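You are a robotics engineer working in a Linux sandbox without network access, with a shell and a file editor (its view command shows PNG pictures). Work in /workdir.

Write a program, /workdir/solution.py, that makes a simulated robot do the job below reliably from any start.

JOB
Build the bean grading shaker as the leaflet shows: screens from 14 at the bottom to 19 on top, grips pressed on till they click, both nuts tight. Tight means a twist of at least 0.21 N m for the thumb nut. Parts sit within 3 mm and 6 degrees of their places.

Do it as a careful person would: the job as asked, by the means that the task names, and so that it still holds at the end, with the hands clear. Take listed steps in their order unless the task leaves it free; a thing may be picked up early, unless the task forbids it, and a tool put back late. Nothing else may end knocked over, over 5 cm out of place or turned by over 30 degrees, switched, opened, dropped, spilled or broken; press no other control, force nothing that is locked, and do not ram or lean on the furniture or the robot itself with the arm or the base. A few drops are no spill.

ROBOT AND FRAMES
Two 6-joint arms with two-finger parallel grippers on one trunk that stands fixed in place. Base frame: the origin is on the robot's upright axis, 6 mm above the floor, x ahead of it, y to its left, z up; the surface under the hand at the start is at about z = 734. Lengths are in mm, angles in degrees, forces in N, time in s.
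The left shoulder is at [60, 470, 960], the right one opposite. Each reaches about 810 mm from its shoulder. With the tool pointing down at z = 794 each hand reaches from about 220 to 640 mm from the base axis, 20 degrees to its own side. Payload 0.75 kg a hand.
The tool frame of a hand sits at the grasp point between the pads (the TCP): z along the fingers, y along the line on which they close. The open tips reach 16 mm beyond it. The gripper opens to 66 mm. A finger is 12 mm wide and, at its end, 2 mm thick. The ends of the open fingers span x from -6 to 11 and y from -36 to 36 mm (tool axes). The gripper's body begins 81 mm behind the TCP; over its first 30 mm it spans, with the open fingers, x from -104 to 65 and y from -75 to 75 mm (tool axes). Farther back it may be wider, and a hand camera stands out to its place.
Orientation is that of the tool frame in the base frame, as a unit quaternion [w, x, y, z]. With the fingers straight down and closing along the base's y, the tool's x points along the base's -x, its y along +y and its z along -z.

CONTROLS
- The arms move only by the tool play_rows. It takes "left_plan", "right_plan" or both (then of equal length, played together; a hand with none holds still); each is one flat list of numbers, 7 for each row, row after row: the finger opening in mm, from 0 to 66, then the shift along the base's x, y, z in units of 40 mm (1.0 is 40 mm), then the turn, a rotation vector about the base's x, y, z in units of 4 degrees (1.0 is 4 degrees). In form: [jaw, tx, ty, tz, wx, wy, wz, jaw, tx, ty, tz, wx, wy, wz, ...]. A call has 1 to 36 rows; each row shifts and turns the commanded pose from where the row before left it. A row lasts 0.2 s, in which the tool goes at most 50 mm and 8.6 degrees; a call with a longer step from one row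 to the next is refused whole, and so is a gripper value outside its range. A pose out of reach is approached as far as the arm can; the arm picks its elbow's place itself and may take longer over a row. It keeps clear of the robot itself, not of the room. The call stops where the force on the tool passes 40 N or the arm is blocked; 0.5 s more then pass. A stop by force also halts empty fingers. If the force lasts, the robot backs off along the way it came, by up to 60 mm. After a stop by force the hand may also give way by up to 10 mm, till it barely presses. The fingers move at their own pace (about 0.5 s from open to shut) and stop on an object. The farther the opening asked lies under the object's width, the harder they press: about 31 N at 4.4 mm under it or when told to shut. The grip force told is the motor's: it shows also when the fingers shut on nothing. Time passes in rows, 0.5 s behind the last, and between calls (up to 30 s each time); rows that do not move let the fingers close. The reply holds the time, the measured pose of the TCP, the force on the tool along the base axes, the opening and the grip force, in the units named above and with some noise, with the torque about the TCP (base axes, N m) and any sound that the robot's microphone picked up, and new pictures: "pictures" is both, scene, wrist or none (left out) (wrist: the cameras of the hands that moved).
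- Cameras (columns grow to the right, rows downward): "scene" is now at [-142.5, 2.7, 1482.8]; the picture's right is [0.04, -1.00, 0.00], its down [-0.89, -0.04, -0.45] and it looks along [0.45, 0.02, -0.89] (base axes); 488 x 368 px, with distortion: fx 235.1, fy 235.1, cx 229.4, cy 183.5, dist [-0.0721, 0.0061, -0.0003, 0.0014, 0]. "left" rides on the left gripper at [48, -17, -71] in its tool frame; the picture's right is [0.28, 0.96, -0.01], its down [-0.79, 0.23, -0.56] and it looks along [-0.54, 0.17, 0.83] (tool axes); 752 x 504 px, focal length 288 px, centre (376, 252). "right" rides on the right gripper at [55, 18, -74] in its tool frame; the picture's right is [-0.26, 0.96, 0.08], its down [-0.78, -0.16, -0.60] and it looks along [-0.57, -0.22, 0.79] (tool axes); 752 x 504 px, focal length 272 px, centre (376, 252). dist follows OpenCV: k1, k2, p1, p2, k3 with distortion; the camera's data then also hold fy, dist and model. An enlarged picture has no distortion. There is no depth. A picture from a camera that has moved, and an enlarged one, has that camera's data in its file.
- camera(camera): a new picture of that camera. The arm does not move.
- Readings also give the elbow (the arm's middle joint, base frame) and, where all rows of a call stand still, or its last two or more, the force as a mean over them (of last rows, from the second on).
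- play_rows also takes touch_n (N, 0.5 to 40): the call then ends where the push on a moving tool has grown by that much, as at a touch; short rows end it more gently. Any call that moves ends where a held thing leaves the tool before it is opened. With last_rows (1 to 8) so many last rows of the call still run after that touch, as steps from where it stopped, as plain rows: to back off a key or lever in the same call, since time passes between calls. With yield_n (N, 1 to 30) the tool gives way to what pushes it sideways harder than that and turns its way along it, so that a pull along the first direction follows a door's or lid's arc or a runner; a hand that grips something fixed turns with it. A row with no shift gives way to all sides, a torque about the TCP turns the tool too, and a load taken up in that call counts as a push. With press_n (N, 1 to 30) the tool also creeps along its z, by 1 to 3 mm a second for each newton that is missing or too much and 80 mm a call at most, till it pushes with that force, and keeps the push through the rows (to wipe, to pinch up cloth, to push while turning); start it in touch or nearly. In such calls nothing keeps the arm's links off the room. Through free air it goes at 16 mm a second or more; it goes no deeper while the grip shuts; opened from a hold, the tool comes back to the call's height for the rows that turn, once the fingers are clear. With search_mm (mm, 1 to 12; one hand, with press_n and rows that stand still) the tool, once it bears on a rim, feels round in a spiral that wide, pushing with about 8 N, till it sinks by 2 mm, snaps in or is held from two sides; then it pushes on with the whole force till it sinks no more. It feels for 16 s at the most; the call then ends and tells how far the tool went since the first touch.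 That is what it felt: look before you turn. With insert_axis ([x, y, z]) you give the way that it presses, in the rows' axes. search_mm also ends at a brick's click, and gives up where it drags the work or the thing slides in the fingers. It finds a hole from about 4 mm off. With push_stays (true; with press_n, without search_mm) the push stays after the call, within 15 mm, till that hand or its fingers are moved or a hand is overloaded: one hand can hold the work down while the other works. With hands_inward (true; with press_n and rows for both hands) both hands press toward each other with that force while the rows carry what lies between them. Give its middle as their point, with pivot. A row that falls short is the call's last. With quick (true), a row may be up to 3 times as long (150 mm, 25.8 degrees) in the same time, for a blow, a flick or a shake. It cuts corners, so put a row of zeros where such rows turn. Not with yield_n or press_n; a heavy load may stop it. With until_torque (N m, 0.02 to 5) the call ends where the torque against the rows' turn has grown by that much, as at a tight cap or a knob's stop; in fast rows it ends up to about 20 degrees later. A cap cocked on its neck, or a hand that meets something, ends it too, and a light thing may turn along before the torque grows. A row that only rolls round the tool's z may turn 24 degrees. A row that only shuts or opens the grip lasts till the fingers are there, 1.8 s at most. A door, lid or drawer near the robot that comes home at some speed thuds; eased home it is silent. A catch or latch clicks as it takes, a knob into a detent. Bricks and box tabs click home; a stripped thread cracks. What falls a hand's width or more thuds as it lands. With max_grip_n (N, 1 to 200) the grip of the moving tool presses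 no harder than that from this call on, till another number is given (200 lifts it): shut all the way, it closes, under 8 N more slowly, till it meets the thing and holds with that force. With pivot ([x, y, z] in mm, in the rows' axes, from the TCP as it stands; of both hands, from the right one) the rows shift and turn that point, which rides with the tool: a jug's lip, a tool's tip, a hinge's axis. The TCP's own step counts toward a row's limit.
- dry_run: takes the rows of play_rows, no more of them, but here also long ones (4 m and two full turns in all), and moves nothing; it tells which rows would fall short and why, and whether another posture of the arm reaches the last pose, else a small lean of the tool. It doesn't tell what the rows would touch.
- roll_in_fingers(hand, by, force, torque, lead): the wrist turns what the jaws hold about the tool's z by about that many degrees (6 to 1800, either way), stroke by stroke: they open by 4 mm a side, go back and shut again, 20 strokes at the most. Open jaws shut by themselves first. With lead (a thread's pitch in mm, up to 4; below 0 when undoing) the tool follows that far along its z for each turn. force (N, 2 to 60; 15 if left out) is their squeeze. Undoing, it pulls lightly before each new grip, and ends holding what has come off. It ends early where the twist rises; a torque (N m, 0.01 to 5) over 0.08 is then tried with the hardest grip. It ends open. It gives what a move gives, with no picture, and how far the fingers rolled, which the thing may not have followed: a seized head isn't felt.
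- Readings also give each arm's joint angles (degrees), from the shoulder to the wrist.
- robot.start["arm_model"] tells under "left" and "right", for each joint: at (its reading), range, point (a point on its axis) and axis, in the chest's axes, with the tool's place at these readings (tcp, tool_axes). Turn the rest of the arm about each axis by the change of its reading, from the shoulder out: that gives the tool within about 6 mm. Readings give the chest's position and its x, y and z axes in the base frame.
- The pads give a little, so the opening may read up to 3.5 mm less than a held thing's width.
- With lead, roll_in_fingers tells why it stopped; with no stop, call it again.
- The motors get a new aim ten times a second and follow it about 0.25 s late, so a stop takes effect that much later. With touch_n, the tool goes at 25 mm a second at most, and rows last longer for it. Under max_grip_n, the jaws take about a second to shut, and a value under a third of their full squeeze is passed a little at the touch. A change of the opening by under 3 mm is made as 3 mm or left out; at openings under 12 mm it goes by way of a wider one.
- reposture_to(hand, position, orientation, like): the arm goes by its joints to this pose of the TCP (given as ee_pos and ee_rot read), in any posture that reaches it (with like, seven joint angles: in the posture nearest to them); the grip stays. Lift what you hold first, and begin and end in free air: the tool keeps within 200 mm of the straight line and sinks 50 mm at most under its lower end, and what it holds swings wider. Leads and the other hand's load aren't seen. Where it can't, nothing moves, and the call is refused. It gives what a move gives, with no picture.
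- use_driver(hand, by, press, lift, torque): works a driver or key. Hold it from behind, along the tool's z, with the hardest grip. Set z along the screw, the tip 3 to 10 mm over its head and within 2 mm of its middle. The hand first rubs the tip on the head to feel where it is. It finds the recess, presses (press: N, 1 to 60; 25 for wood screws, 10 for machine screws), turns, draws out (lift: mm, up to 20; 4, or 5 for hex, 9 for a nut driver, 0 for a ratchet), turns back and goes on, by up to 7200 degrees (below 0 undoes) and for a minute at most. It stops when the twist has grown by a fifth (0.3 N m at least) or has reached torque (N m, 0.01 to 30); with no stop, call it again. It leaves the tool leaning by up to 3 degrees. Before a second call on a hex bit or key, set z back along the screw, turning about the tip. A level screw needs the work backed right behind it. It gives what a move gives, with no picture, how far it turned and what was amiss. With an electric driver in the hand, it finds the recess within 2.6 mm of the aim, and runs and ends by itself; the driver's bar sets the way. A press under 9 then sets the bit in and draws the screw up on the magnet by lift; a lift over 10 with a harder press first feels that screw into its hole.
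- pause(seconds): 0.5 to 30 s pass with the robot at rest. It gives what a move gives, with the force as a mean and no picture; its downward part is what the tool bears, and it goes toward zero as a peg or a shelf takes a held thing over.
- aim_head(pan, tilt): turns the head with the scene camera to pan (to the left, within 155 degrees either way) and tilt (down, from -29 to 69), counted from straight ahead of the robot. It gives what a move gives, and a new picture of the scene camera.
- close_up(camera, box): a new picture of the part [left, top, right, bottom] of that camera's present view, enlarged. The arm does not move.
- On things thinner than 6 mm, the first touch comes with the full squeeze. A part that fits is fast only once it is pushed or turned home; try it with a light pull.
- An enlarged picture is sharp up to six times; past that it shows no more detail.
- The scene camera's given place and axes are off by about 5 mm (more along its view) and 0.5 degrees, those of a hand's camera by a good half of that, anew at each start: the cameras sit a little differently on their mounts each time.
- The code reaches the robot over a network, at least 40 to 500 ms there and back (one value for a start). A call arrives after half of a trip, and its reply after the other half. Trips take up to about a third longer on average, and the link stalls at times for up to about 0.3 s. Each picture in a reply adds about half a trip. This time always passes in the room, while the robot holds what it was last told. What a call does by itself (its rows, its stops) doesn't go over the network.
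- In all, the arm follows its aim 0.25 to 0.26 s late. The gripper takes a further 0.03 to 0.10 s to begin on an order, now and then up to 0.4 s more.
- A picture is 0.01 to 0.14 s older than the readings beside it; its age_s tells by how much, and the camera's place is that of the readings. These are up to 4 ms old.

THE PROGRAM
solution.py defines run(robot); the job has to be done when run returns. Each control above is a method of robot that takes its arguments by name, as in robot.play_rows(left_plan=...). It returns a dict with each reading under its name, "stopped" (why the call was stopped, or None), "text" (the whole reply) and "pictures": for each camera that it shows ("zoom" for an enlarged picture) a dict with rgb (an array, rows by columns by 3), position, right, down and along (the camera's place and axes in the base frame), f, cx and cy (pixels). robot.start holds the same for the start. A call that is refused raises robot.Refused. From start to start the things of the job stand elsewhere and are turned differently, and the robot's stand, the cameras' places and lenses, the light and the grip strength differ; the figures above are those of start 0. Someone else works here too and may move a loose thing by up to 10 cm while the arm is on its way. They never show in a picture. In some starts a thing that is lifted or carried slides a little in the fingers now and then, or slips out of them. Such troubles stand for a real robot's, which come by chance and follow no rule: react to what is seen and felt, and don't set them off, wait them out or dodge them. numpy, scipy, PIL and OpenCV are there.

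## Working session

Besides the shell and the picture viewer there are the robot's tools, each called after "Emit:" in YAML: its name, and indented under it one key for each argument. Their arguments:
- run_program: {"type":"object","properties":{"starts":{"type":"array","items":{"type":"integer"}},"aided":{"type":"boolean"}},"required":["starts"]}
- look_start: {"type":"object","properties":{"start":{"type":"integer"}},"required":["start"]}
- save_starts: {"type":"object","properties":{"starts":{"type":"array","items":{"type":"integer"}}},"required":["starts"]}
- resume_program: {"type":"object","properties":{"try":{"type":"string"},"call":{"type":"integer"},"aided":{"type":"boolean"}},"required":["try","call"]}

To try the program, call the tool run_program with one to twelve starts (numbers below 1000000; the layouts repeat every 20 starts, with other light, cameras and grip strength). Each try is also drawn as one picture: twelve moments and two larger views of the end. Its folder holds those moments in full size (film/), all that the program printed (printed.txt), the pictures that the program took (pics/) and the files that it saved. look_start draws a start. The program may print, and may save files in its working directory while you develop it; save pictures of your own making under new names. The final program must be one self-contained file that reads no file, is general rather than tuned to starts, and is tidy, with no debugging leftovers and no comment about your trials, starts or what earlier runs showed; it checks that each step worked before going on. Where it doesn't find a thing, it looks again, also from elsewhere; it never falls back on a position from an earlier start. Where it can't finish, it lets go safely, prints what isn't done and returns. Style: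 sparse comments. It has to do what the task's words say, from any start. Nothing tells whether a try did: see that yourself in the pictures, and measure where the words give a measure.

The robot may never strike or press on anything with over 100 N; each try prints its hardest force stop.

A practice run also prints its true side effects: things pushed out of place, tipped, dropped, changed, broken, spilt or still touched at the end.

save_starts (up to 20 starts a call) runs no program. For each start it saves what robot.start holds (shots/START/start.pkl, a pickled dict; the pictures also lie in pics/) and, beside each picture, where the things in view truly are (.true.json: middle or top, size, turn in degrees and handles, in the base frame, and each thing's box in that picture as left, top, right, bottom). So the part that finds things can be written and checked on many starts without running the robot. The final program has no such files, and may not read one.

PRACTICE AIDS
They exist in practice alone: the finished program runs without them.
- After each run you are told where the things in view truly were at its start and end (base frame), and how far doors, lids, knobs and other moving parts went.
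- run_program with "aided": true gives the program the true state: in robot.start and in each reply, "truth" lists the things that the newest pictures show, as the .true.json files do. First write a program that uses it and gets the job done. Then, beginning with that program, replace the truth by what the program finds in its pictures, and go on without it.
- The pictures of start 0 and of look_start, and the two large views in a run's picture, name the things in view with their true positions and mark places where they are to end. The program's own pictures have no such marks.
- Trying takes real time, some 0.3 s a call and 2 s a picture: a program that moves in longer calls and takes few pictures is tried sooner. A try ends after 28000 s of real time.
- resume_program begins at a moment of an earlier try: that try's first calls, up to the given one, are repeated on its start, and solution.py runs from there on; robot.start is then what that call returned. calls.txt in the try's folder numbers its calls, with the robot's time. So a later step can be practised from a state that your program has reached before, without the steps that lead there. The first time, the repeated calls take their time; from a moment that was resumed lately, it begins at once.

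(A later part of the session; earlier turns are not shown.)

View /tmp/a.png

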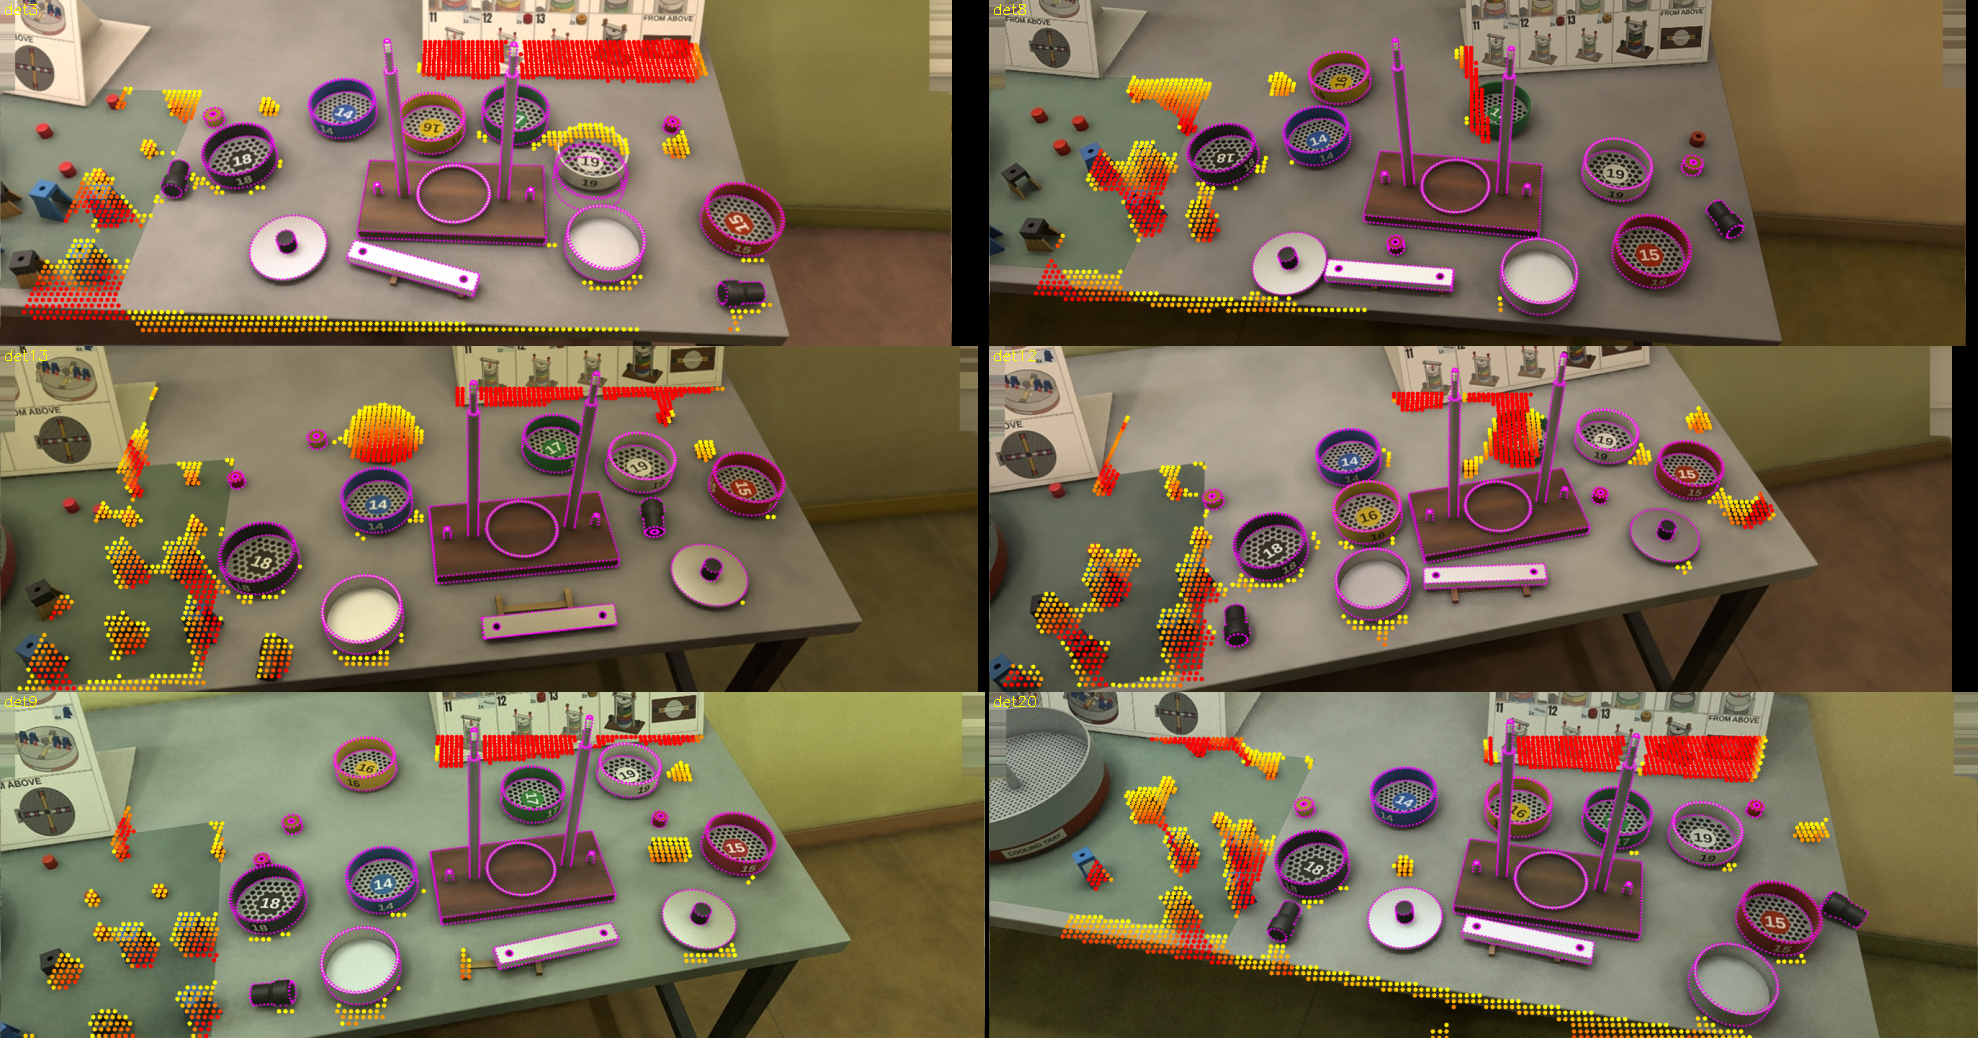

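```bash
cd /workdir && wc -l src/*.py exp/*.py && cat src/a_kin.py src/b_vision.py
```

```text
  119 src/a_kin.py
  337 src/b_vision.py
  119 src/c_parts.py
  163 src/d_arm.py
  144 src/e_find.py
   95 src/f_cell.py
    9 exp/dbg.py
   36 exp/dev.py
   12 exp/e1.py
   35 exp/e2.py
   22 exp/e3.py
   20 exp/e4.py
   41 exp/e5.py
   13 exp/e6.py
   57 exp/e7.py
   20 exp/geo0.py
   29 exp/h0.py
   13 exp/mont.py
    8 exp/off.py
   18 exp/plot.py
   19 exp/t1.py
   52 exp/t2.py
   24 exp/t3.py
   36 exp/t4.py
    7 exp/t5.py
   10 exp/t6.py
   29 exp/t7.py
   15 exp/t8.py
 1502 total
from functools import cached_property
from itertools import product

import cv2
import numpy as np
from scipy.spatial import ConvexHull
from scipy.spatial.transform import Rotation

X, Y, Z = np.eye(3)
rad, deg = np.radians, np.degrees
norm = np.linalg.norm


def unit(v):
    v = np.asarray(v, float)
    return v / np.maximum(norm(v, axis=-1, keepdims=True), 1e-12)


def rot(vec):
    return Rotation.from_rotvec(vec).as_matrix()


def rotvec(R):
    return Rotation.from_matrix(R[:3, :3]).as_rotvec()


def pose(p=(0, 0, 0), R=None):
    T = np.eye(4)
    T[:3, 3] = p
    if R is not None:
        T[:3, :3] = R
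    return T


def inv(T):
    return pose(-T[:3, :3].T @ T[:3, 3], T[:3, :3].T)


def apply(T, P):
    return np.asarray(P, float) @ T[:3, :3].T + T[:3, 3]


def rz(a):
    c, s = np.cos(a), np.sin(a)
    return np.array([[c, -s, 0], [s, c, 0], [0, 0, 1]])


def ry(a):
    c, s = np.cos(a), np.sin(a)
    return np.array([[c, 0, s], [0, 1, 0], [-s, 0, c]])


DOWN = ry(np.pi)


def wrap(a):
    return (a + np.pi) % (2 * np.pi) - np.pi


def blend(A, B, t):
    return pose(A[:3, 3] + t * (B[:3, 3] - A[:3, 3]), rot(t * rotvec(B[:3, :3] @ A[:3, :3].T)) @ A[:3, :3])


def gap(A, B):
    """Distance in mm and angle in degrees between two poses."""
    return norm(A[:3, 3] - B[:3, 3]), deg(norm(rotvec(A[:3, :3] @ B[:3, :3].T)))


def shifted(T, d):
    return pose(T[:3, 3] + d, T[:3, :3])


UPPER, FORE, HAND, CRANK = 305.85, 300.0, 199.85, rad(11.227)
Q_MIN, Q_MAX = rad([-110, -80, 27, -120, 12, -172]), rad([110, 68, 170, 120, 124, 172])
SHOULDER = {'left': np.array([60., 470, 960]), 'right': np.array([60., -470, 960])}


def chain(side, q):
    """Elbow, wrist, tool pose and joint axes for six joint angles."""
    A = rz(q[0])
    B = A @ ry(q[1] + q[2])
    C = B @ rz(q[3]) @ ry(q[4])
    elbow = SHOULDER[side] + UPPER * (A @ ry(q[1] + CRANK))[:, 2]
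    wrist = elbow + FORE * B[:, 2]
    axes = np.array([Z, A[:, 1], A[:, 1], B[:, 2], C[:, 1], C[:, 2]])
    return elbow, wrist, pose(wrist + HAND * C[:, 2], C @ rz(q[5])), axes


def forward(side, q):
    return chain(side, q)[2]


def jacobian(side, q):
    elbow, wrist, T, axes = chain(side, q)
    points = np.array([SHOULDER[side], SHOULDER[side], elbow, wrist, wrist, wrist])
    return np.vstack([np.cross(axes, T[:3, 3] - points).T, axes.T])


def carry(frame, about):
    """Turns a small world motion about one pose's origin into a motion in another pose's axes."""
    R, d = frame[:3, :3].T, frame[:3, 3] - about[:3, 3]
    return np.block([[R, R @ np.cross(np.eye(3), d).T], [0 * R, R]])


def allowed(q, margin):
    return bool(np.all((q > Q_MIN + rad(margin)) & (q < Q_MAX - rad(margin))))


def inverse(side, T, margin=0.0):
    """Joint angles with the elbow up and the wrist unflipped; with a margin, None where they are out of range."""
    w = T[:3, 3] - HAND * T[:3, 2] - SHOULDER[side]
    bend = np.arccos(np.clip((w @ w - UPPER ** 2 - FORE ** 2) / (2 * UPPER * FORE), -1, 1))
    q0 = np.arctan2(w[1], w[0])
    q1 = np.arctan2(np.hypot(w[0], w[1]), w[2]) - np.arctan2(FORE * np.sin(bend), UPPER + FORE * np.cos(bend)) - CRANK
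    q2 = bend + CRANK
    M = (rz(q0) @ ry(q1 + q2)).T @ T[:3, :3]
    q = np.array([q0, q1, q2, np.arctan2(M[1, 2], M[0, 2]), np.arccos(np.clip(M[2, 2], -1, 1)),
                  np.arctan2(M[2, 1], -M[2, 0])])
    return q if margin is None or allowed(q, margin) else None

# ---------------------------------------------------------------- shapes and edge fitting

def along(a, b, step):
    n = max(1, int(norm(b - a) / step))
    t = (np.arange(n)[:, None] + .5) / n
    return a + t * (b - a), np.tile(unit(b - a), (n, 1))


class Lathe:
    """A solid of revolution; profile rows are (radius, height, makes a visible crease)."""

    def __init__(self, profile, x=0.0):
        self.profile = np.array(profile, float)
        self.at = np.array([x, 0, 0.])
        r, z = self.profile[:, :2].T
        self.middle = self.at + Z * (z.min() + z.max()) / 2
        self.reach = np.hypot(r.max(), np.ptp(z) / 2)

    def edges(self, eye, step):
        out = []
        e = eye - self.at
        for r, z, crease in self.profile:
            if crease:
                a = np.linspace(0, 2 * np.pi, max(10, int(2 * np.pi * r / step)), endpoint=False)
                c, s = np.cos(a), np.sin(a)
                out.append((self.at + np.c_[r * c, r * s, z + 0 * a], np.c_[-s, c, 0 * a]))
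        for (r0, z0, _), (r1, z1, _) in zip(self.profile, self.profile[1:]):
            if z1 - z0 < .3 * step:
                continue
            c = (r0 + (r1 - r0) / (z1 - z0) * (e[2] - z0)) / max(np.hypot(e[0], e[1]), 1e-6)
            for sign in (-1, 1) if abs(c) < .97 else ():
                a = np.arctan2(e[1], e[0]) + sign * np.arccos(c)
                u = np.array([np.cos(a), np.sin(a), 0])
                out.append(along(self.at + r0 * u + z0 * Z, self.at + r1 * u + z1 * Z, step))
        return out

    def blocks(self, P, D, grow):
        P = P - self.at
        hit = np.zeros(len(P), bool)
        least = .5 / norm(D, axis=1)
        with np.errstate(all='ignore'):
            for (r0, z0, _), (r1, z1, _) in zip(self.profile, self.profile[1:]):
                if z0 == z1:
                    t = (z0 - P[:, 2]) / D[:, 2]
                    r = norm(P[:, :2] + t[:, None] * D[:, :2], axis=1)
                    hit |= (t > least) & (t < 1) & (r > min(r0, r1)) & (r < max(r0, r1))
                    continue
                k = (r1 - r0) / (z1 - z0)
                r = r0 + k * (P[:, 2] - z0) + np.sign(z1 - z0) * grow
                a = D[:, 0] ** 2 + D[:, 1] ** 2 - (k * D[:, 2]) ** 2
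                b = P[:, 0] * D[:, 0] + P[:, 1] * D[:, 1] - r * k * D[:, 2]
                root = np.sqrt(b * b - a * (P[:, 0] ** 2 + P[:, 1] ** 2 - r * r))
                for t in ((-b - root) / a, (-b + root) / a):
                    z = P[:, 2] + t * D[:, 2]
                    hit |= (t > least) & (t < 1) & (z > min(z0, z1)) & (z < max(z0, z1))
        return hit

    def cloud(self, step):
        out = [np.zeros((0, 3))]
        for a, b in zip(self.profile, self.profile[1:]):
            if b[1] > a[1]:
                for r, z in np.linspace(a[:2], b[:2], 2 + int((b[1] - a[1]) / step))[int(a[1] > 0):]:
                    t = np.linspace(0, 2 * np.pi, max(6, int(2 * np.pi * r / step)), endpoint=False)
                    out.append(self.at + np.c_[r * np.cos(t), r * np.sin(t), z + 0 * t])
        return np.vstack(out)


class Hull:
    """A convex solid; lines are its visible edges as pairs of corner numbers."""

    def __init__(self, corners, lines=()):
        self.corners = np.array(corners, float)
        self.lines = lines
        self.planes = np.unique(ConvexHull(self.corners).equations.round(5), axis=0)
        self.middle = (self.corners.min(0) + self.corners.max(0)) / 2
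        self.reach = norm(self.corners - self.middle, axis=1).max()

    def edges(self, eye, step):
        return [along(self.corners[i], self.corners[j], step) for i, j in self.lines]

    def distance(self, P):
        return (P @ self.planes[:, :3].T + self.planes[:, 3]).max(1)

    def blocks(self, P, D, grow):
        if self.distance(P[:1] + D[:1])[0] < 8:
            return np.zeros(len(P), bool)
        d = P @ self.planes[:, :3].T + self.planes[:, 3] - grow
        v = D @ self.planes[:, :3].T + 1e-12
        t = -d / v
        return np.where(v < 0, t, 0).max(1).clip(0) < np.where(v > 0, t, 1).min(1).clip(None, 1)

    def cloud(self, step):
        return np.vstack([self.corners] + [P for P, _ in self.edges(None, step)])


BOX_LINES = [(i, i + k) for i in range(8) for k in (1, 2, 4) if not i & k]


def box(xs, ys, zs, lines=()):
    return Hull([(x, y, z) for x in xs for y in ys for z in zs], lines)


class Frame:
    def __init__(self, T, parent=None, shapes=(), name=''):
        self.local, self.parent, self.shapes, self.name = T, parent, shapes, name

    @property
    def T(self):
        return self.local if self.parent is None else self.parent.T @ self.local

    @T.setter
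    def T(self, T):
        self.local = T if self.parent is None else inv(self.parent.T) @ T

    @property
    def p(self):
        return self.T[:3, 3].copy()

    def attach(self, parent):
        T = self.T
        self.parent = parent
        self.T = T

    def rides_on(self, other):
        return self is other or (self.parent is not None and self.parent.rides_on(other))


class View(Frame):
    """A picture, fixed to the frame of its camera."""

    def __init__(self, picture, camera, blockers=()):
        super().__init__(np.eye(4), camera)
        self.blockers = blockers
        self.rgb = np.ascontiguousarray(picture['rgb'])
        self.smooth = cv2.GaussianBlur(self.rgb.astype(np.float32), (0, 0), .7)
        self.f = float(picture['f'])
        self.centre = np.array([picture['cx'] - .5, picture['cy'] - .5], np.float32)
        self.size = np.array(self.rgb.shape[1::-1])

    def freeze(self):
        """Keeps the picture where it was taken when the robot moves on."""
        self.attach(None)
        self.blockers = [Frame(inv(self.T) @ b.T, self, b.shapes) for b in self.blockers]
        return self

    def pixels(self, C):
        return self.f * C[..., :2] / np.maximum(C[..., 2:], 1) + self.centre

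    def project(self, P):
        return self.pixels(apply(inv(self.T), P))

    def inside(self, uv, border=3):
        return np.all((uv > border) & (uv < self.size - 1 - border), axis=-1)

    def on_level(self, uv, z):
        d = (np.asarray(uv, float) - self.centre) / self.f
        d = np.concatenate([d, np.ones_like(d[..., :1])], -1) @ self.T[:3, :3].T
        return self.p + d * ((z - self.p[2]) / d[..., 2:])

    def colours(self, uv):
        uv = np.asarray(uv, np.float32)
        flat = uv.reshape(-1, uv.shape[-2], 2)
        out = cv2.remap(self.smooth, flat, None, cv2.INTER_LINEAR, borderMode=cv2.BORDER_REPLICATE)
        return out.reshape(*uv.shape[:-1], 3)

    @cached_property
    def edge_map(self):
        """How far each pixel is from an edge, for eight edge directions."""
        root = np.sqrt(self.smooth + 12) * 22
        gx, gy = cv2.Sobel(root, -1, 1, 0) / 8, cv2.Sobel(root, -1, 0, 1) / 8
        best = np.argmax(gx * gx + gy * gy, 2)[..., None]
        gx, gy = np.take_along_axis(gx, best, 2)[..., 0], np.take_along_axis(gy, best, 2)[..., 0]
        low = max(1.5, 2.5 * np.median(np.hypot(gx, gy)))
        edge = cv2.Canny((gx * 50).astype(np.int16), (gy * 50).astype(np.int16), 50 * low, 90 * low, None, True) > 0
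        angle = np.arctan2(gy, gx)
        masks = [edge & (np.abs(np.sin(angle - k * np.pi / 8)) < .33) for k in range(8)]
        return np.array([cv2.distanceTransform((~m).astype(np.uint8), cv2.DIST_L2, 3) for m in masks])

    def nearness(self, uv, normal, spread):
        way = np.round(np.arctan2(normal[:, 1], normal[:, 0]) * 8 / np.pi).astype(int) % 8
        u, v = (uv[..., 0] + .5).astype(np.int32), (uv[..., 1] + .5).astype(np.int32)
        uc, vc = u.clip(0, self.size[0] - 1), v.clip(0, self.size[1] - 1)
        return np.where((u == uc) & (v == vc), 1 / (1 + (self.edge_map[way, vc, uc] / spread) ** 2), .35)


def unhidden(view, P, bodies):
    eye = view.p
    ok = view.inside(view.project(P)) & ((P - eye) @ view.T[:3, 2] > 15)
    for body in dict.fromkeys([*bodies, *view.blockers]) if ok.any() else ():
        back = inv(body.T)
        Q = apply(back, P)
        D = apply(back, eye) - Q
        for s in body.shapes:
            t = (np.sum((s.middle - Q) * D, 1) / np.sum(D * D, 1)).clip(0, 1)
            near = np.flatnonzero(ok & (norm(Q + t[:, None] * D - s.middle, axis=1) < s.reach + 1))
            if len(near):
                ok[near] = ~s.blocks(Q[near], D[near], -.03)
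    return ok


def outline(view, body, others, spacing):
    """The body's unhidden edge points in the world, with their pixels and normals in the picture."""
    T = body.T
    e = apply(inv(T), view.p)
    lines = [line for s in body.shapes for line in s.edges(e, max(.6, spacing * norm(e - s.middle) / view.f))]
    P = apply(T, np.vstack([a for a, _ in lines]))
    ok = unhidden(view, P, [body, *others])
    P, tangent = P[ok], np.vstack([b for _, b in lines])[ok] @ T[:3, :3].T
    uv = view.project(P)
    return P, uv, unit((view.project(P + .1 * tangent) - uv)[:, ::-1] * [1, -1])


def edge_candidates(view, uv, normal, reach, keep=5):
    """Offsets along each normal at which the colour changes, and how clearly."""
    s = np.arange(-reach - 1.5, reach + 1.6, .5)
    line = uv[:, None] + s[:, None] * normal[:, None]
    side = (normal[:, ::-1] * [1, -1])[:, None]
    c = sum(view.colours(line + k * side) for k in (-1.3, 0, 1.3)) / 3
    g = norm(c[:, 2:] - c[:, :-2], axis=2)
    clear = g * np.sqrt(130 / (c[:, 1:-1].mean(2) + 20))
    lo, mid, hi = g[:, :-2], g[:, 1:-1], g[:, 2:]
    peak = (mid > lo) & (mid >= hi)
    offset = s[2:-2] + .25 * (lo - hi) / np.minimum(lo - 2 * mid + hi, -1e-6) * peak
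    strength = np.where(peak, (clear[:, 1:-1] - 2.5).clip(0), 0)
    best = np.argsort(-strength, 1)[:, :keep]
    strength = np.take_along_axis(strength, best, 1)
    return np.take_along_axis(offset, best, 1), strength / (strength + 6)


class Free:
    """A frame that a fit may move, with its spread in mm and degrees along the axes of `about`."""

    def __init__(self, frame, mm, degrees, about=None):
        self.frame, self.first = frame, frame.local
        self.offset = np.eye(4) if about is None else inv(frame.T) @ about
        self.sigma = np.r_[np.ones(3) * mm, rad(np.ones(3) * degrees)] + 1e-6
        self.x = np.zeros(6)

    def set(self, x):
        self.x = x
        self.frame.local = self.first @ self.offset @ pose(x[:3], rot(x[3:])) @ inv(self.offset)

    def sign(self, view, body):
        return int(body.rides_on(self.frame)) - int(view.rides_on(self.frame))

    def slopes(self, P, g):
        A = self.frame.T @ self.offset
        R = A[:3, :3] @ rot(-self.x[3:])
        return np.c_[g @ R, np.cross(P - A[:3, 3], g) @ R]


def fit(pairs, frees, others, reaches=(6, 2.5), spacing=4):
    """Moves the free frames till the bodies' edges lie on the pictures' edges; returns their covariance."""
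    prior = 1 / np.concatenate([f.sigma for f in frees]) ** 2
    H = np.diag(prior)
    for reach in reaches:
        seen = []
        for view, body in pairs:
            P, uv, n = outline(view, body, others, spacing)
            if len(P):
                offset, strength = edge_candidates(view, uv, n, reach)
                strength /= 1 + len(P) * (.04 * view.f / norm(P.mean(0) - view.p)) ** 2
                seen.append((view, body, apply(inv(body.T), P), n, np.sum(uv * n, 1)[:, None] + offset, strength))
        for width in np.geomspace(reach * .6, max(.5, reach * .2), 5):
            x = np.concatenate([f.x for f in frees])
            H, b = np.diag(prior), -prior * x
            for view, body, local, n, targets, strength in seen:
                P, V = apply(body.T, local), view.T
                C = apply(inv(V), P)
                miss = targets - np.sum(view.pixels(C) * n, 1)[:, None]
                weight = strength / (1 + (miss / width) ** 2 / 2) ** 2
                pick = np.argmax(weight, 1)[:, None]
                miss, weight = np.take_along_axis(miss, pick, 1)[:, 0], np.take_along_axis(weight, pick, 1)[:, 0]
                depth = np.maximum(C[:, 2:], 10)
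                g = (np.c_[n, -np.sum(n * C[:, :2] / depth, 1)] * view.f / depth) @ V[:3, :3].T
                signs = [f.sign(view, body) for f in frees]
                columns = np.flatnonzero(np.repeat(signs, 6))
                if len(columns):
                    J = np.hstack([s * f.slopes(P, g) for s, f in zip(signs, frees) if s])
                    H[np.ix_(columns, columns)] += J.T @ (J * weight[:, None])
                    b[columns] += J.T @ (weight * miss)
            for f, part in zip(frees, (x + np.linalg.solve(H, b)).reshape(-1, 6)):
                f.set(part)
    return np.linalg.inv(H)


def support(pairs, others, within=1.3):
    """The share of the expected edge points that the pictures confirm, and their number."""
    good = []
    for view, body in pairs:
        P, uv, n = outline(view, body, others, 3)
        if len(P):
            offset, strength = edge_candidates(view, uv, n, within + 1, 2)
            good.append(((np.abs(offset) < within) & (strength > .2)).any(1))
    good = np.concatenate(good) if good else np.zeros(0)
    return (good.mean() if len(good) else 0.0), len(good)


def search(pairs, free, others, tries=3000, points=260, seed=0):
    """A coarse search over one frame's whole spread, by annealed sampling."""
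    rng = np.random.default_rng(seed)
    free.set(np.zeros(6))
    A = free.frame.T @ free.offset
    groups = {}
    for view, body in pairs:
        if free.sign(view, body):
            P, _, n = outline(view, body, others, 4)
            groups.setdefault((view, free.sign(view, body)), []).append(np.c_[apply(inv(A), P), n])
    groups = {key: np.vstack(rows) for key, rows in groups.items()}
    total = sum(len(rows) for rows in groups.values())
    if total < 8:
        return 0.0
    groups = {key: rows[rng.random(len(rows)) < points / total].astype(np.float32) for key, rows in groups.items()}
    total = sum(len(rows) for rows in groups.values())
    x = rng.normal(size=(tries, 6)) * free.sigma
    x[0] = 0
    for spread in (10, 7, 5, 3.5, 2.5, 1.8, 1.5):
        R = rot(x[:, 3:])
        score = np.zeros(len(x))
        for (view, sign), rows in groups.items():
            M = inv(view.T) @ A
            turn = R if sign > 0 else R.transpose(0, 2, 1)
            move = x[:, :3] if sign > 0 else -np.einsum('kij,kj->ki', turn, x[:, :3])
            C = rows[:, :3] @ (M[:3, :3] @ turn).transpose(0, 2, 1).astype(np.float32)
            C += apply(M, move)[:, None].astype(np.float32)
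            score += view.nearness(view.pixels(C), rows[:, 3:], spread).sum(1) / total
        score -= .002 * np.sum((x / free.sigma) ** 2, 1)
        order = np.argsort(-score)
        best, top = x[order[0]], score[order[0]]
        elite = x[order[:tries // 40]]
        a, b, c = rng.integers(len(elite), size=(3, tries // 2))
        x = elite[a] + (elite[b] - elite[c]) * rng.uniform(0, .6, (len(a), 1))
        x = np.vstack([elite, x + rng.normal(size=x.shape) * free.sigma * .012 * spread])
    free.set(best)
    return top
```

```bash
cd /workdir && cat src/c_parts.py src/d_arm.py
```

```text
# ---------------------------------------------------------------- the kit and the hand

ROD_X, ROD_TOP, ROD_STEP, PIN_X, PIN_TOP, BOARD = 65.6, 278.8, 238.0, 100.2, 37.6, 15.9
RIM, WALL, DRUM, SPIGOT = 47.9, 2.4, 34.7, 7.2
PROFILES = {
    'screen': [(0, 0, 0), (43, 0, 0), (45, SPIGOT, 0), (RIM, SPIGOT, 1), (RIM, DRUM, 1), (RIM - WALL, DRUM, 1),
               (RIM - WALL, 9.4, 1), (0, 9.4, 0)],
    'pan': [(0, 0, 0), (43, 0, 0), (45, SPIGOT, 0), (RIM, SPIGOT, 1), (RIM, DRUM, 1), (RIM - WALL, DRUM, 1),
            (RIM - WALL, 8, 0), (0, 8, 0)],
    'lid': [(0, 0, 0), (43, 0, 0), (45, SPIGOT, 0), (RIM, SPIGOT, 0), (RIM, 10.4, 1), (11.1, 10.4, 1),
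            (11.1, 30.2, 1), (0, 30.2, 0)],
    'buffer': [(3.9, 0, 0), (10.45, 0, 1), (10.45, 14.8, 1), (3.9, 14.8, 1), (3.9, 0, 0)],
    'nut': [(3.7, 0, 0), (13.35, 0, 1), (13.35, 14.9, 1), (3.7, 14.9, 1), (3.7, 0, 0)],
    'grip': [(0, 20, 0), (4.8, 20, 0), (4.8, 0, 1), (12.5, 0, 1), (12.5, 24, 0), (15.5, 29, 0), (15.5, 43, 0),
             (12, 48, 1), (0, 48, 0)],
    'ring': [(48.4, BOARD, 0), (48.4, 25, 1), (45.6, 25, 1), (45.6, BOARD, 0)],
    'rod': [(6.65, BOARD, 0), (6.65, ROD_STEP, 1), (3.6, ROD_STEP, 1), (3.6, ROD_TOP - .9, 0), (2.7, ROD_TOP, 1),
            (0, ROD_TOP, 0)],
    'pin': [(4.75, BOARD, 0), (4.75, PIN_TOP - 2.4, 0), (3.3, PIN_TOP, 1), (0, PIN_TOP, 0)],
    'hole': [(4.3, 13, 1), (4.3, 0, 0)]}


def shapes_of(kind, scale):
    def lathe(name, x=0.0):
        return Lathe(np.array(PROFILES[name]) * [scale, scale, 1], x * scale)

    def slab(x, y, z):
        return box(*np.array([(-x, x), (-y, y), (0, z)]) * scale, BOX_LINES)

    if kind == 'bar':
        return [slab(81.7, 12.55, 13), lathe('hole', -ROD_X), lathe('hole', ROD_X)]
    if kind == 'base':
        return [slab(120.2, 59.2, BOARD), lathe('ring'), lathe('rod', -ROD_X), lathe('rod', ROD_X),
                lathe('pin', -PIN_X), lathe('pin', PIN_X)]
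    return [lathe(kind)]


KIT = [('pan', 'catch pan', 'pale'), ('screen', 'screen 14', 'blue'), ('screen', 'screen 15', 'red'),
       ('screen', 'screen 16', 'yellow'), ('screen', 'screen 17', 'green'), ('screen', 'screen 18', 'dark'),
       ('screen', 'screen 19', 'pale'), ('base', 'base', 'wood'), ('lid', 'lid', 'pale'), ('bar', 'clamp bar', 'pale'),
       ('grip', 'grip', 'dark'), ('grip', 'grip', 'dark'), ('buffer', 'buffer', 'red'), ('buffer', 'buffer', 'red'),
       ('nut', 'thumb nut', 'yellow'), ('nut', 'thumb nut', 'yellow')]
TABLE = 738.0  # The work frame is laid through the table top; each arm's place in it is measured.


def rings(*rows):
    a = np.linspace(0, 2 * np.pi, 24, endpoint=False)
    return np.vstack([np.c_[r * np.cos(a), r * np.sin(a), z + 0 * a] for r, z in rows])


# Points that show a part's own colour, and points that are much darker.
SKINS = {
    'pan': (rings((48, 14), (48, 30), (45.4, 18), (45.4, 29)), None),
    'screen': (rings((48, 14), (48, 30), (45.4, 18), (45.4, 29)), None),
    'base': (rings((20, 16), (35, 16), (55, 16)), None),
    'lid': (rings((28, 10.5), (40, 10.5)), rings((6, 30.3))),
    'bar': (np.array([(x, y, 13.1) for x in range(-50, 51, 10) for y in (-6, 6)]), None),
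    'grip': (rings((12.6, 7), (12.6, 17), (15.6, 34), (15.6, 41), (8, 48.1)), None),
    'buffer': (rings((7.5, 14.9), (10.5, 8)), rings((1.5, 14.9))),
    'nut': (rings((9, 15), (13.4, 8)), rings((1.5, 15)))}


class Part(Frame):
    def __init__(self, kind, name, colour, scale, T):
        super().__init__(T)
        self.kind, self.name, self.colour = kind, name, colour
        self.sure = {'nut': .75, 'buffer': .75, 'grip': .6, 'lid': .6, 'bar': .55}.get(kind, .45)
        self.resize(scale)

    def resize(self, scale):
        self.scale, self.shapes = scale, shapes_of(self.kind, scale)
        self.points = np.vstack([s.cloud(6) for s in self.shapes])
        self.height = self.points[:, 2].max()
        self.radius = np.abs(self.points[:, 1]).max()

    @property
    def middle(self):
        return apply(self.T, Z * self.height / 2)

    def resting(self, tilt, yaw):
        """The pose in which it lies on a top at height 0, with its middle over the origin."""
        R = rz(rad(yaw)) @ rot(X * rad(tilt))
        middle = R[:, 2] * self.height / 2
        return pose([-middle[0], -middle[1], -(self.points @ R[2]).min()], R)

    def rests(self, fallen=False):
        if self.kind == 'base':
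            return [self.resting(0, yaw) for yaw in range(-135, -44, 3)]
        if self.kind == 'bar':
            return [shifted(self.resting(tilt, yaw), 5 * Z) for yaw in range(-180, 0, 4) for tilt in (0, 90)[:1 + fallen]]
        if self.kind == 'grip':
            return [self.resting(0, 0), self.resting(180, 0)] + [self.resting(84, yaw) for yaw in range(0, 360, 15)]
        if self.kind in ('nut', 'buffer') and fallen:
            return [self.resting(0, 0)] + [self.resting(90, yaw) for yaw in range(0, 180, 20)]
        return [self.resting(0, 0)]

    def sliding(self, mm, degrees):
        """Its freedom on the table; the bar may also lean on its ribs."""
        lean = self.kind == 'bar'
        return Free(self, [mm, mm, lean * min(mm, 4)], [lean * degrees, lean * degrees, degrees], pose(self.middle))


def finger(sign):
    rows = [(16, -4, 10.5, -.3, 2.5), (-30, -19, 19, 3.8, 23), (-50, -27, 28, 5.8, 27), (-72, -20, 20, 8, 27)]
    return Hull([(x, sign * y, z) for z, x0, x1, y0, y1 in rows for x in (x0, x1) for y in (y0, y1)])


def prism(radius, zs):
    a = np.arange(8) * np.pi / 4
    return Hull([(x, y, z) for x, y in 1.04 * radius * np.c_[np.cos(a), np.sin(a)] for z in zs])


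def hand_body(mount):
    lens = apply(mount, box((-14, 14), (-14, 14), (-24, -1)).corners)
    arm = [(x, mount[1, 3] + y, -108) for x in (20, 60) for y in (-12, 12)]
    return [box((-22, 22), (-77, 77), (-95, -72)), box((-36, 33), (-77, 77), (-103, -93)),
            box((-120, 20), (-25, 25), (-143, -94)), prism(45, (-235, -140)), Hull(np.vstack([lens, arm]))]


# ---------------------------------------------------------------- one arm

# Spread of the joint offsets, the sag, the camera's mount and the shoulder's place against the work.
ERROR_SPREAD = np.r_[rad([.8, 1, 1, 2.2, 2.5, 2.5]), rad([.01, .3, .5, 2, 2, 2]), 3, 3, 3, rad([.3, .3, .3]),
                     8, 8, 10, rad([.3, .3, .6])]
STIFFNESS = np.array([43, 265, 227, 12, 37, 10.])
WORK = pose([450, 0, 800])


def camera_pose(picture):
    U, _, V = np.linalg.svd(np.array([picture['right'], picture['down'], picture['along']]).T)
    return pose(picture['position'], U @ V)


def read_pose(reply, side):
    return pose(reply[side + '_ee_pos'], Rotation.from_quat(np.roll(reply[side + '_ee_rot'], -1)).as_matrix())


def twist(x):
    return pose(x[:3], rot(x[3:6]))


def own_weight(side, q):
    elbow, wrist, T, axes = chain(side, q)
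    S = SHOULDER[side]
    levers = np.array([.3 * S + .7 * elbow, (elbow + wrist) / 2, apply(T, [-8, 0, -115])])[:, None] \
        - [S, S, elbow, wrist, wrist, wrist]
    masses = np.array([[.8] * 2 + [0] * 4, [.75] * 3 + [0] * 3, [.9] * 6])
    return 9.81e-3 * np.sum(masses * (levers[..., 0] * axes[:, 1] - levers[..., 1] * axes[:, 0]), 0)


def friction_band(side, q):
    """How far the command has to lead each joint to move it backward (first row) or forward."""
    load = own_weight(side, q)
    middle = -load * [0, .185, .1, 1.2, .3, 0]
    half = [.13, .32, .4, .1, .13, .2] + np.abs(load) * [0, .088, 0, 0, 0, 0]
    return rad([middle - half, middle + half])


class Trouble(Exception):
    pass


class Arm:
    def __init__(self, robot, side):
        self.robot, self.side, self.sign = robot, side, 1 if side == 'left' else -1
        self.aim = read_pose(robot.start, side)
        self.mount = inv(self.aim) @ camera_pose(robot.start['pictures'][side])
        self.tool = Frame(np.eye(4), None, hand_body(self.mount))
        self.fingers = [Frame(np.eye(4), self.tool, [finger(sign)]) for sign in (-1, 1)]
        self.camera = Frame(self.mount, self.tool)
        self.error, self.sightings, self.trim = np.zeros(24), [], np.eye(4)
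        self.forearm = Frame(np.eye(4), None, [prism(42, (0, 115)), prism(28, (115, FORE))])
        self.links = [self.tool, self.forearm, *self.fingers]
        self.jaw, self.held, self.bias, self.heard = 66.0, None, np.zeros(6), []
        self.read(robot.reposture_to(hand=side, position=robot.start[side + '_ee_pos'],
                                     orientation=robot.start[side + '_ee_rot'],
                                     like=robot.start[side + '_joint angles']))

    def read(self, reply):
        self.reply = reply
        self.q = inverse(self.side, read_pose(reply, self.side), None)
        self.width = reply[self.side + '_gripper_width']
        self.force, self.moment = (np.array(reply[self.side + key]) for key in ('_ft_force', '_moment'))
        self.tool.T = self.place(self.q)
        self.forearm.T = pose(chain(self.side, self.q)[1], rz(self.q[0]) @ ry(self.q[1] + self.q[2] + np.pi))
        for frame, sign in zip(self.fingers, (-1, 1)):
            frame.local = pose(sign * Y * self.width / 2)

    def modelled(self, q):
        e = self.error
        return WORK @ twist(e[18:]) @ inv(WORK) @ forward(self.side, q + e[:6] + e[6:12] * own_weight(self.side, q))

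    def place(self, q):
        """Where the tool truly is at these joint readings."""
        return self.trim @ self.modelled(q)

    def solve(self, T, margin=4):
        """The joint readings at which the tool truly is at T, or None."""
        e = self.error
        q = inverse(self.side, WORK @ inv(self.trim @ WORK @ twist(e[18:])) @ T, margin)
        if q is None:
            return None
        q = q - e[:6]
        q = q - e[6:12] * own_weight(self.side, q - e[6:12] * own_weight(self.side, q))
        return q if allowed(q, margin) else None

    def calibrate(self):
        """Fits the error model to the camera poses seen so far; returns the misfit."""
        for _ in range(5):
            H, b = np.diag(ERROR_SPREAD ** -2), -self.error / ERROR_SPREAD ** 2
            misfit = -b @ self.error
            for age, (q, seen, covariance) in enumerate(reversed(self.sightings)):
                T = self.modelled(q)
                C = T @ self.mount @ twist(self.error[12:])
                miss = inv(C) @ seen.T
                miss = np.r_[miss[:3, 3], rotvec(miss)]
                J = carry(C, T) @ jacobian(self.side, q + self.error[:6])
                J = np.hstack([J, J * own_weight(self.side, q), np.eye(6), carry(C, WORK)])
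                weight = np.linalg.inv(covariance + np.diag([.7] * 3 + [rad(.17)] * 3) ** 2 * (1 + age / 20))
                size = miss @ weight @ miss
                weight /= 1 + size / 20 if self.error.any() else 1
                H, b, misfit = H + J.T @ weight @ J, b + J.T @ weight @ miss, misfit + 20 * np.log1p(size / 20)
            self.error = self.error + np.linalg.solve(H, b)
        self.camera.local, self.trim = self.mount @ twist(self.error[12:]), np.eye(4)
        self.tool.T = self.place(self.q)
        return misfit

    def play(self, poses, **options):
        rows = []
        for T in poses:
            mm, degrees = gap(T, self.aim)
            n = int(max(mm / 48, degrees / 8.3)) + 1
            shift = np.round((T[:3, 3] - self.aim[:3, 3]) / n, 1)
            turn = np.round(deg(rotvec(T[:3, :3] @ self.aim[:3, :3].T)) / n, 2)
            rows += [[self.jaw, *shift / 40, *turn / 4]] * n
            self.aim = pose(self.aim[:3, 3] + n * shift, rot(n * rad(turn)) @ self.aim[:3, :3])
        for i in range(0, len(rows), 36):
            plan = {self.side + '_plan': [float(v) for row in rows[i:i + 36] for v in row]}
            self.read(self.robot.play_rows(**plan, **options))
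            if self.reply['stopped']:
                self.aim = read_pose(self.reply, self.side)
                raise Trouble(self.reply['stopped'])

    def follow(self, path, pace=25, free=True, **options):
        """Moves through joint waypoints, leading each joint by its friction band."""
        if any(q is None for q in path):
            raise Trouble('a pose is out of reach')
        steps = [self.q]
        for goal in path:
            move = jacobian(self.side, (steps[-1] + goal) / 2) @ (goal - steps[-1])
            length = max(norm(move[:3]), 4.5 * deg(norm(move[3:])))
            steps += list(np.linspace(steps[-1], goal, int(length / pace) + 2)[1:])
        for _ in range(int(np.log2(1 + min(length, pace) / 6))):
            steps.insert(-1, (steps[-2] + steps[-1]) / 2)
        poses = []
        for a, b in zip(steps, steps[1:]):
            way = np.sign(b - a) * (np.abs(b - a) > rad([.02, .02, .03, .08, .08, .15]))
            band = friction_band(self.side, b)
            poses.append(forward(self.side, b + self.bias + np.select([way < 0, way > 0], band, band.mean(0))))
        self.play(poses + poses[-1:], **options)
        if free:
            self.bias = (self.bias + .35 * (steps[-1] - self.q).clip(-rad(.6), rad(.6))).clip(-rad(1.5), rad(1.5))

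    def line(self, T, step=15):
        start = self.tool.T
        mm, degrees = gap(start, T)
        n = int(max(mm, 3 * degrees) / step) + 1
        return [self.solve(blend(start, T, (k + 1) / n), -3) for k in range(n)]

    def settle(self, T, within=1.0, tries=6):
        """Goes straight to T and corrects till the readings agree."""
        for n in range(tries):
            if norm((T[:3, 3] - self.tool.p) * [1, 1, .5]) < within and gap(T, self.tool.T)[1] < .4 + .5 * within:
                break
            self.follow(self.line(T), 15)
        return n

    def grip(self, opening, **options):
        self.jaw = float(np.clip(opening, 0, 66))
        self.play([self.aim] * 2, **options)
```

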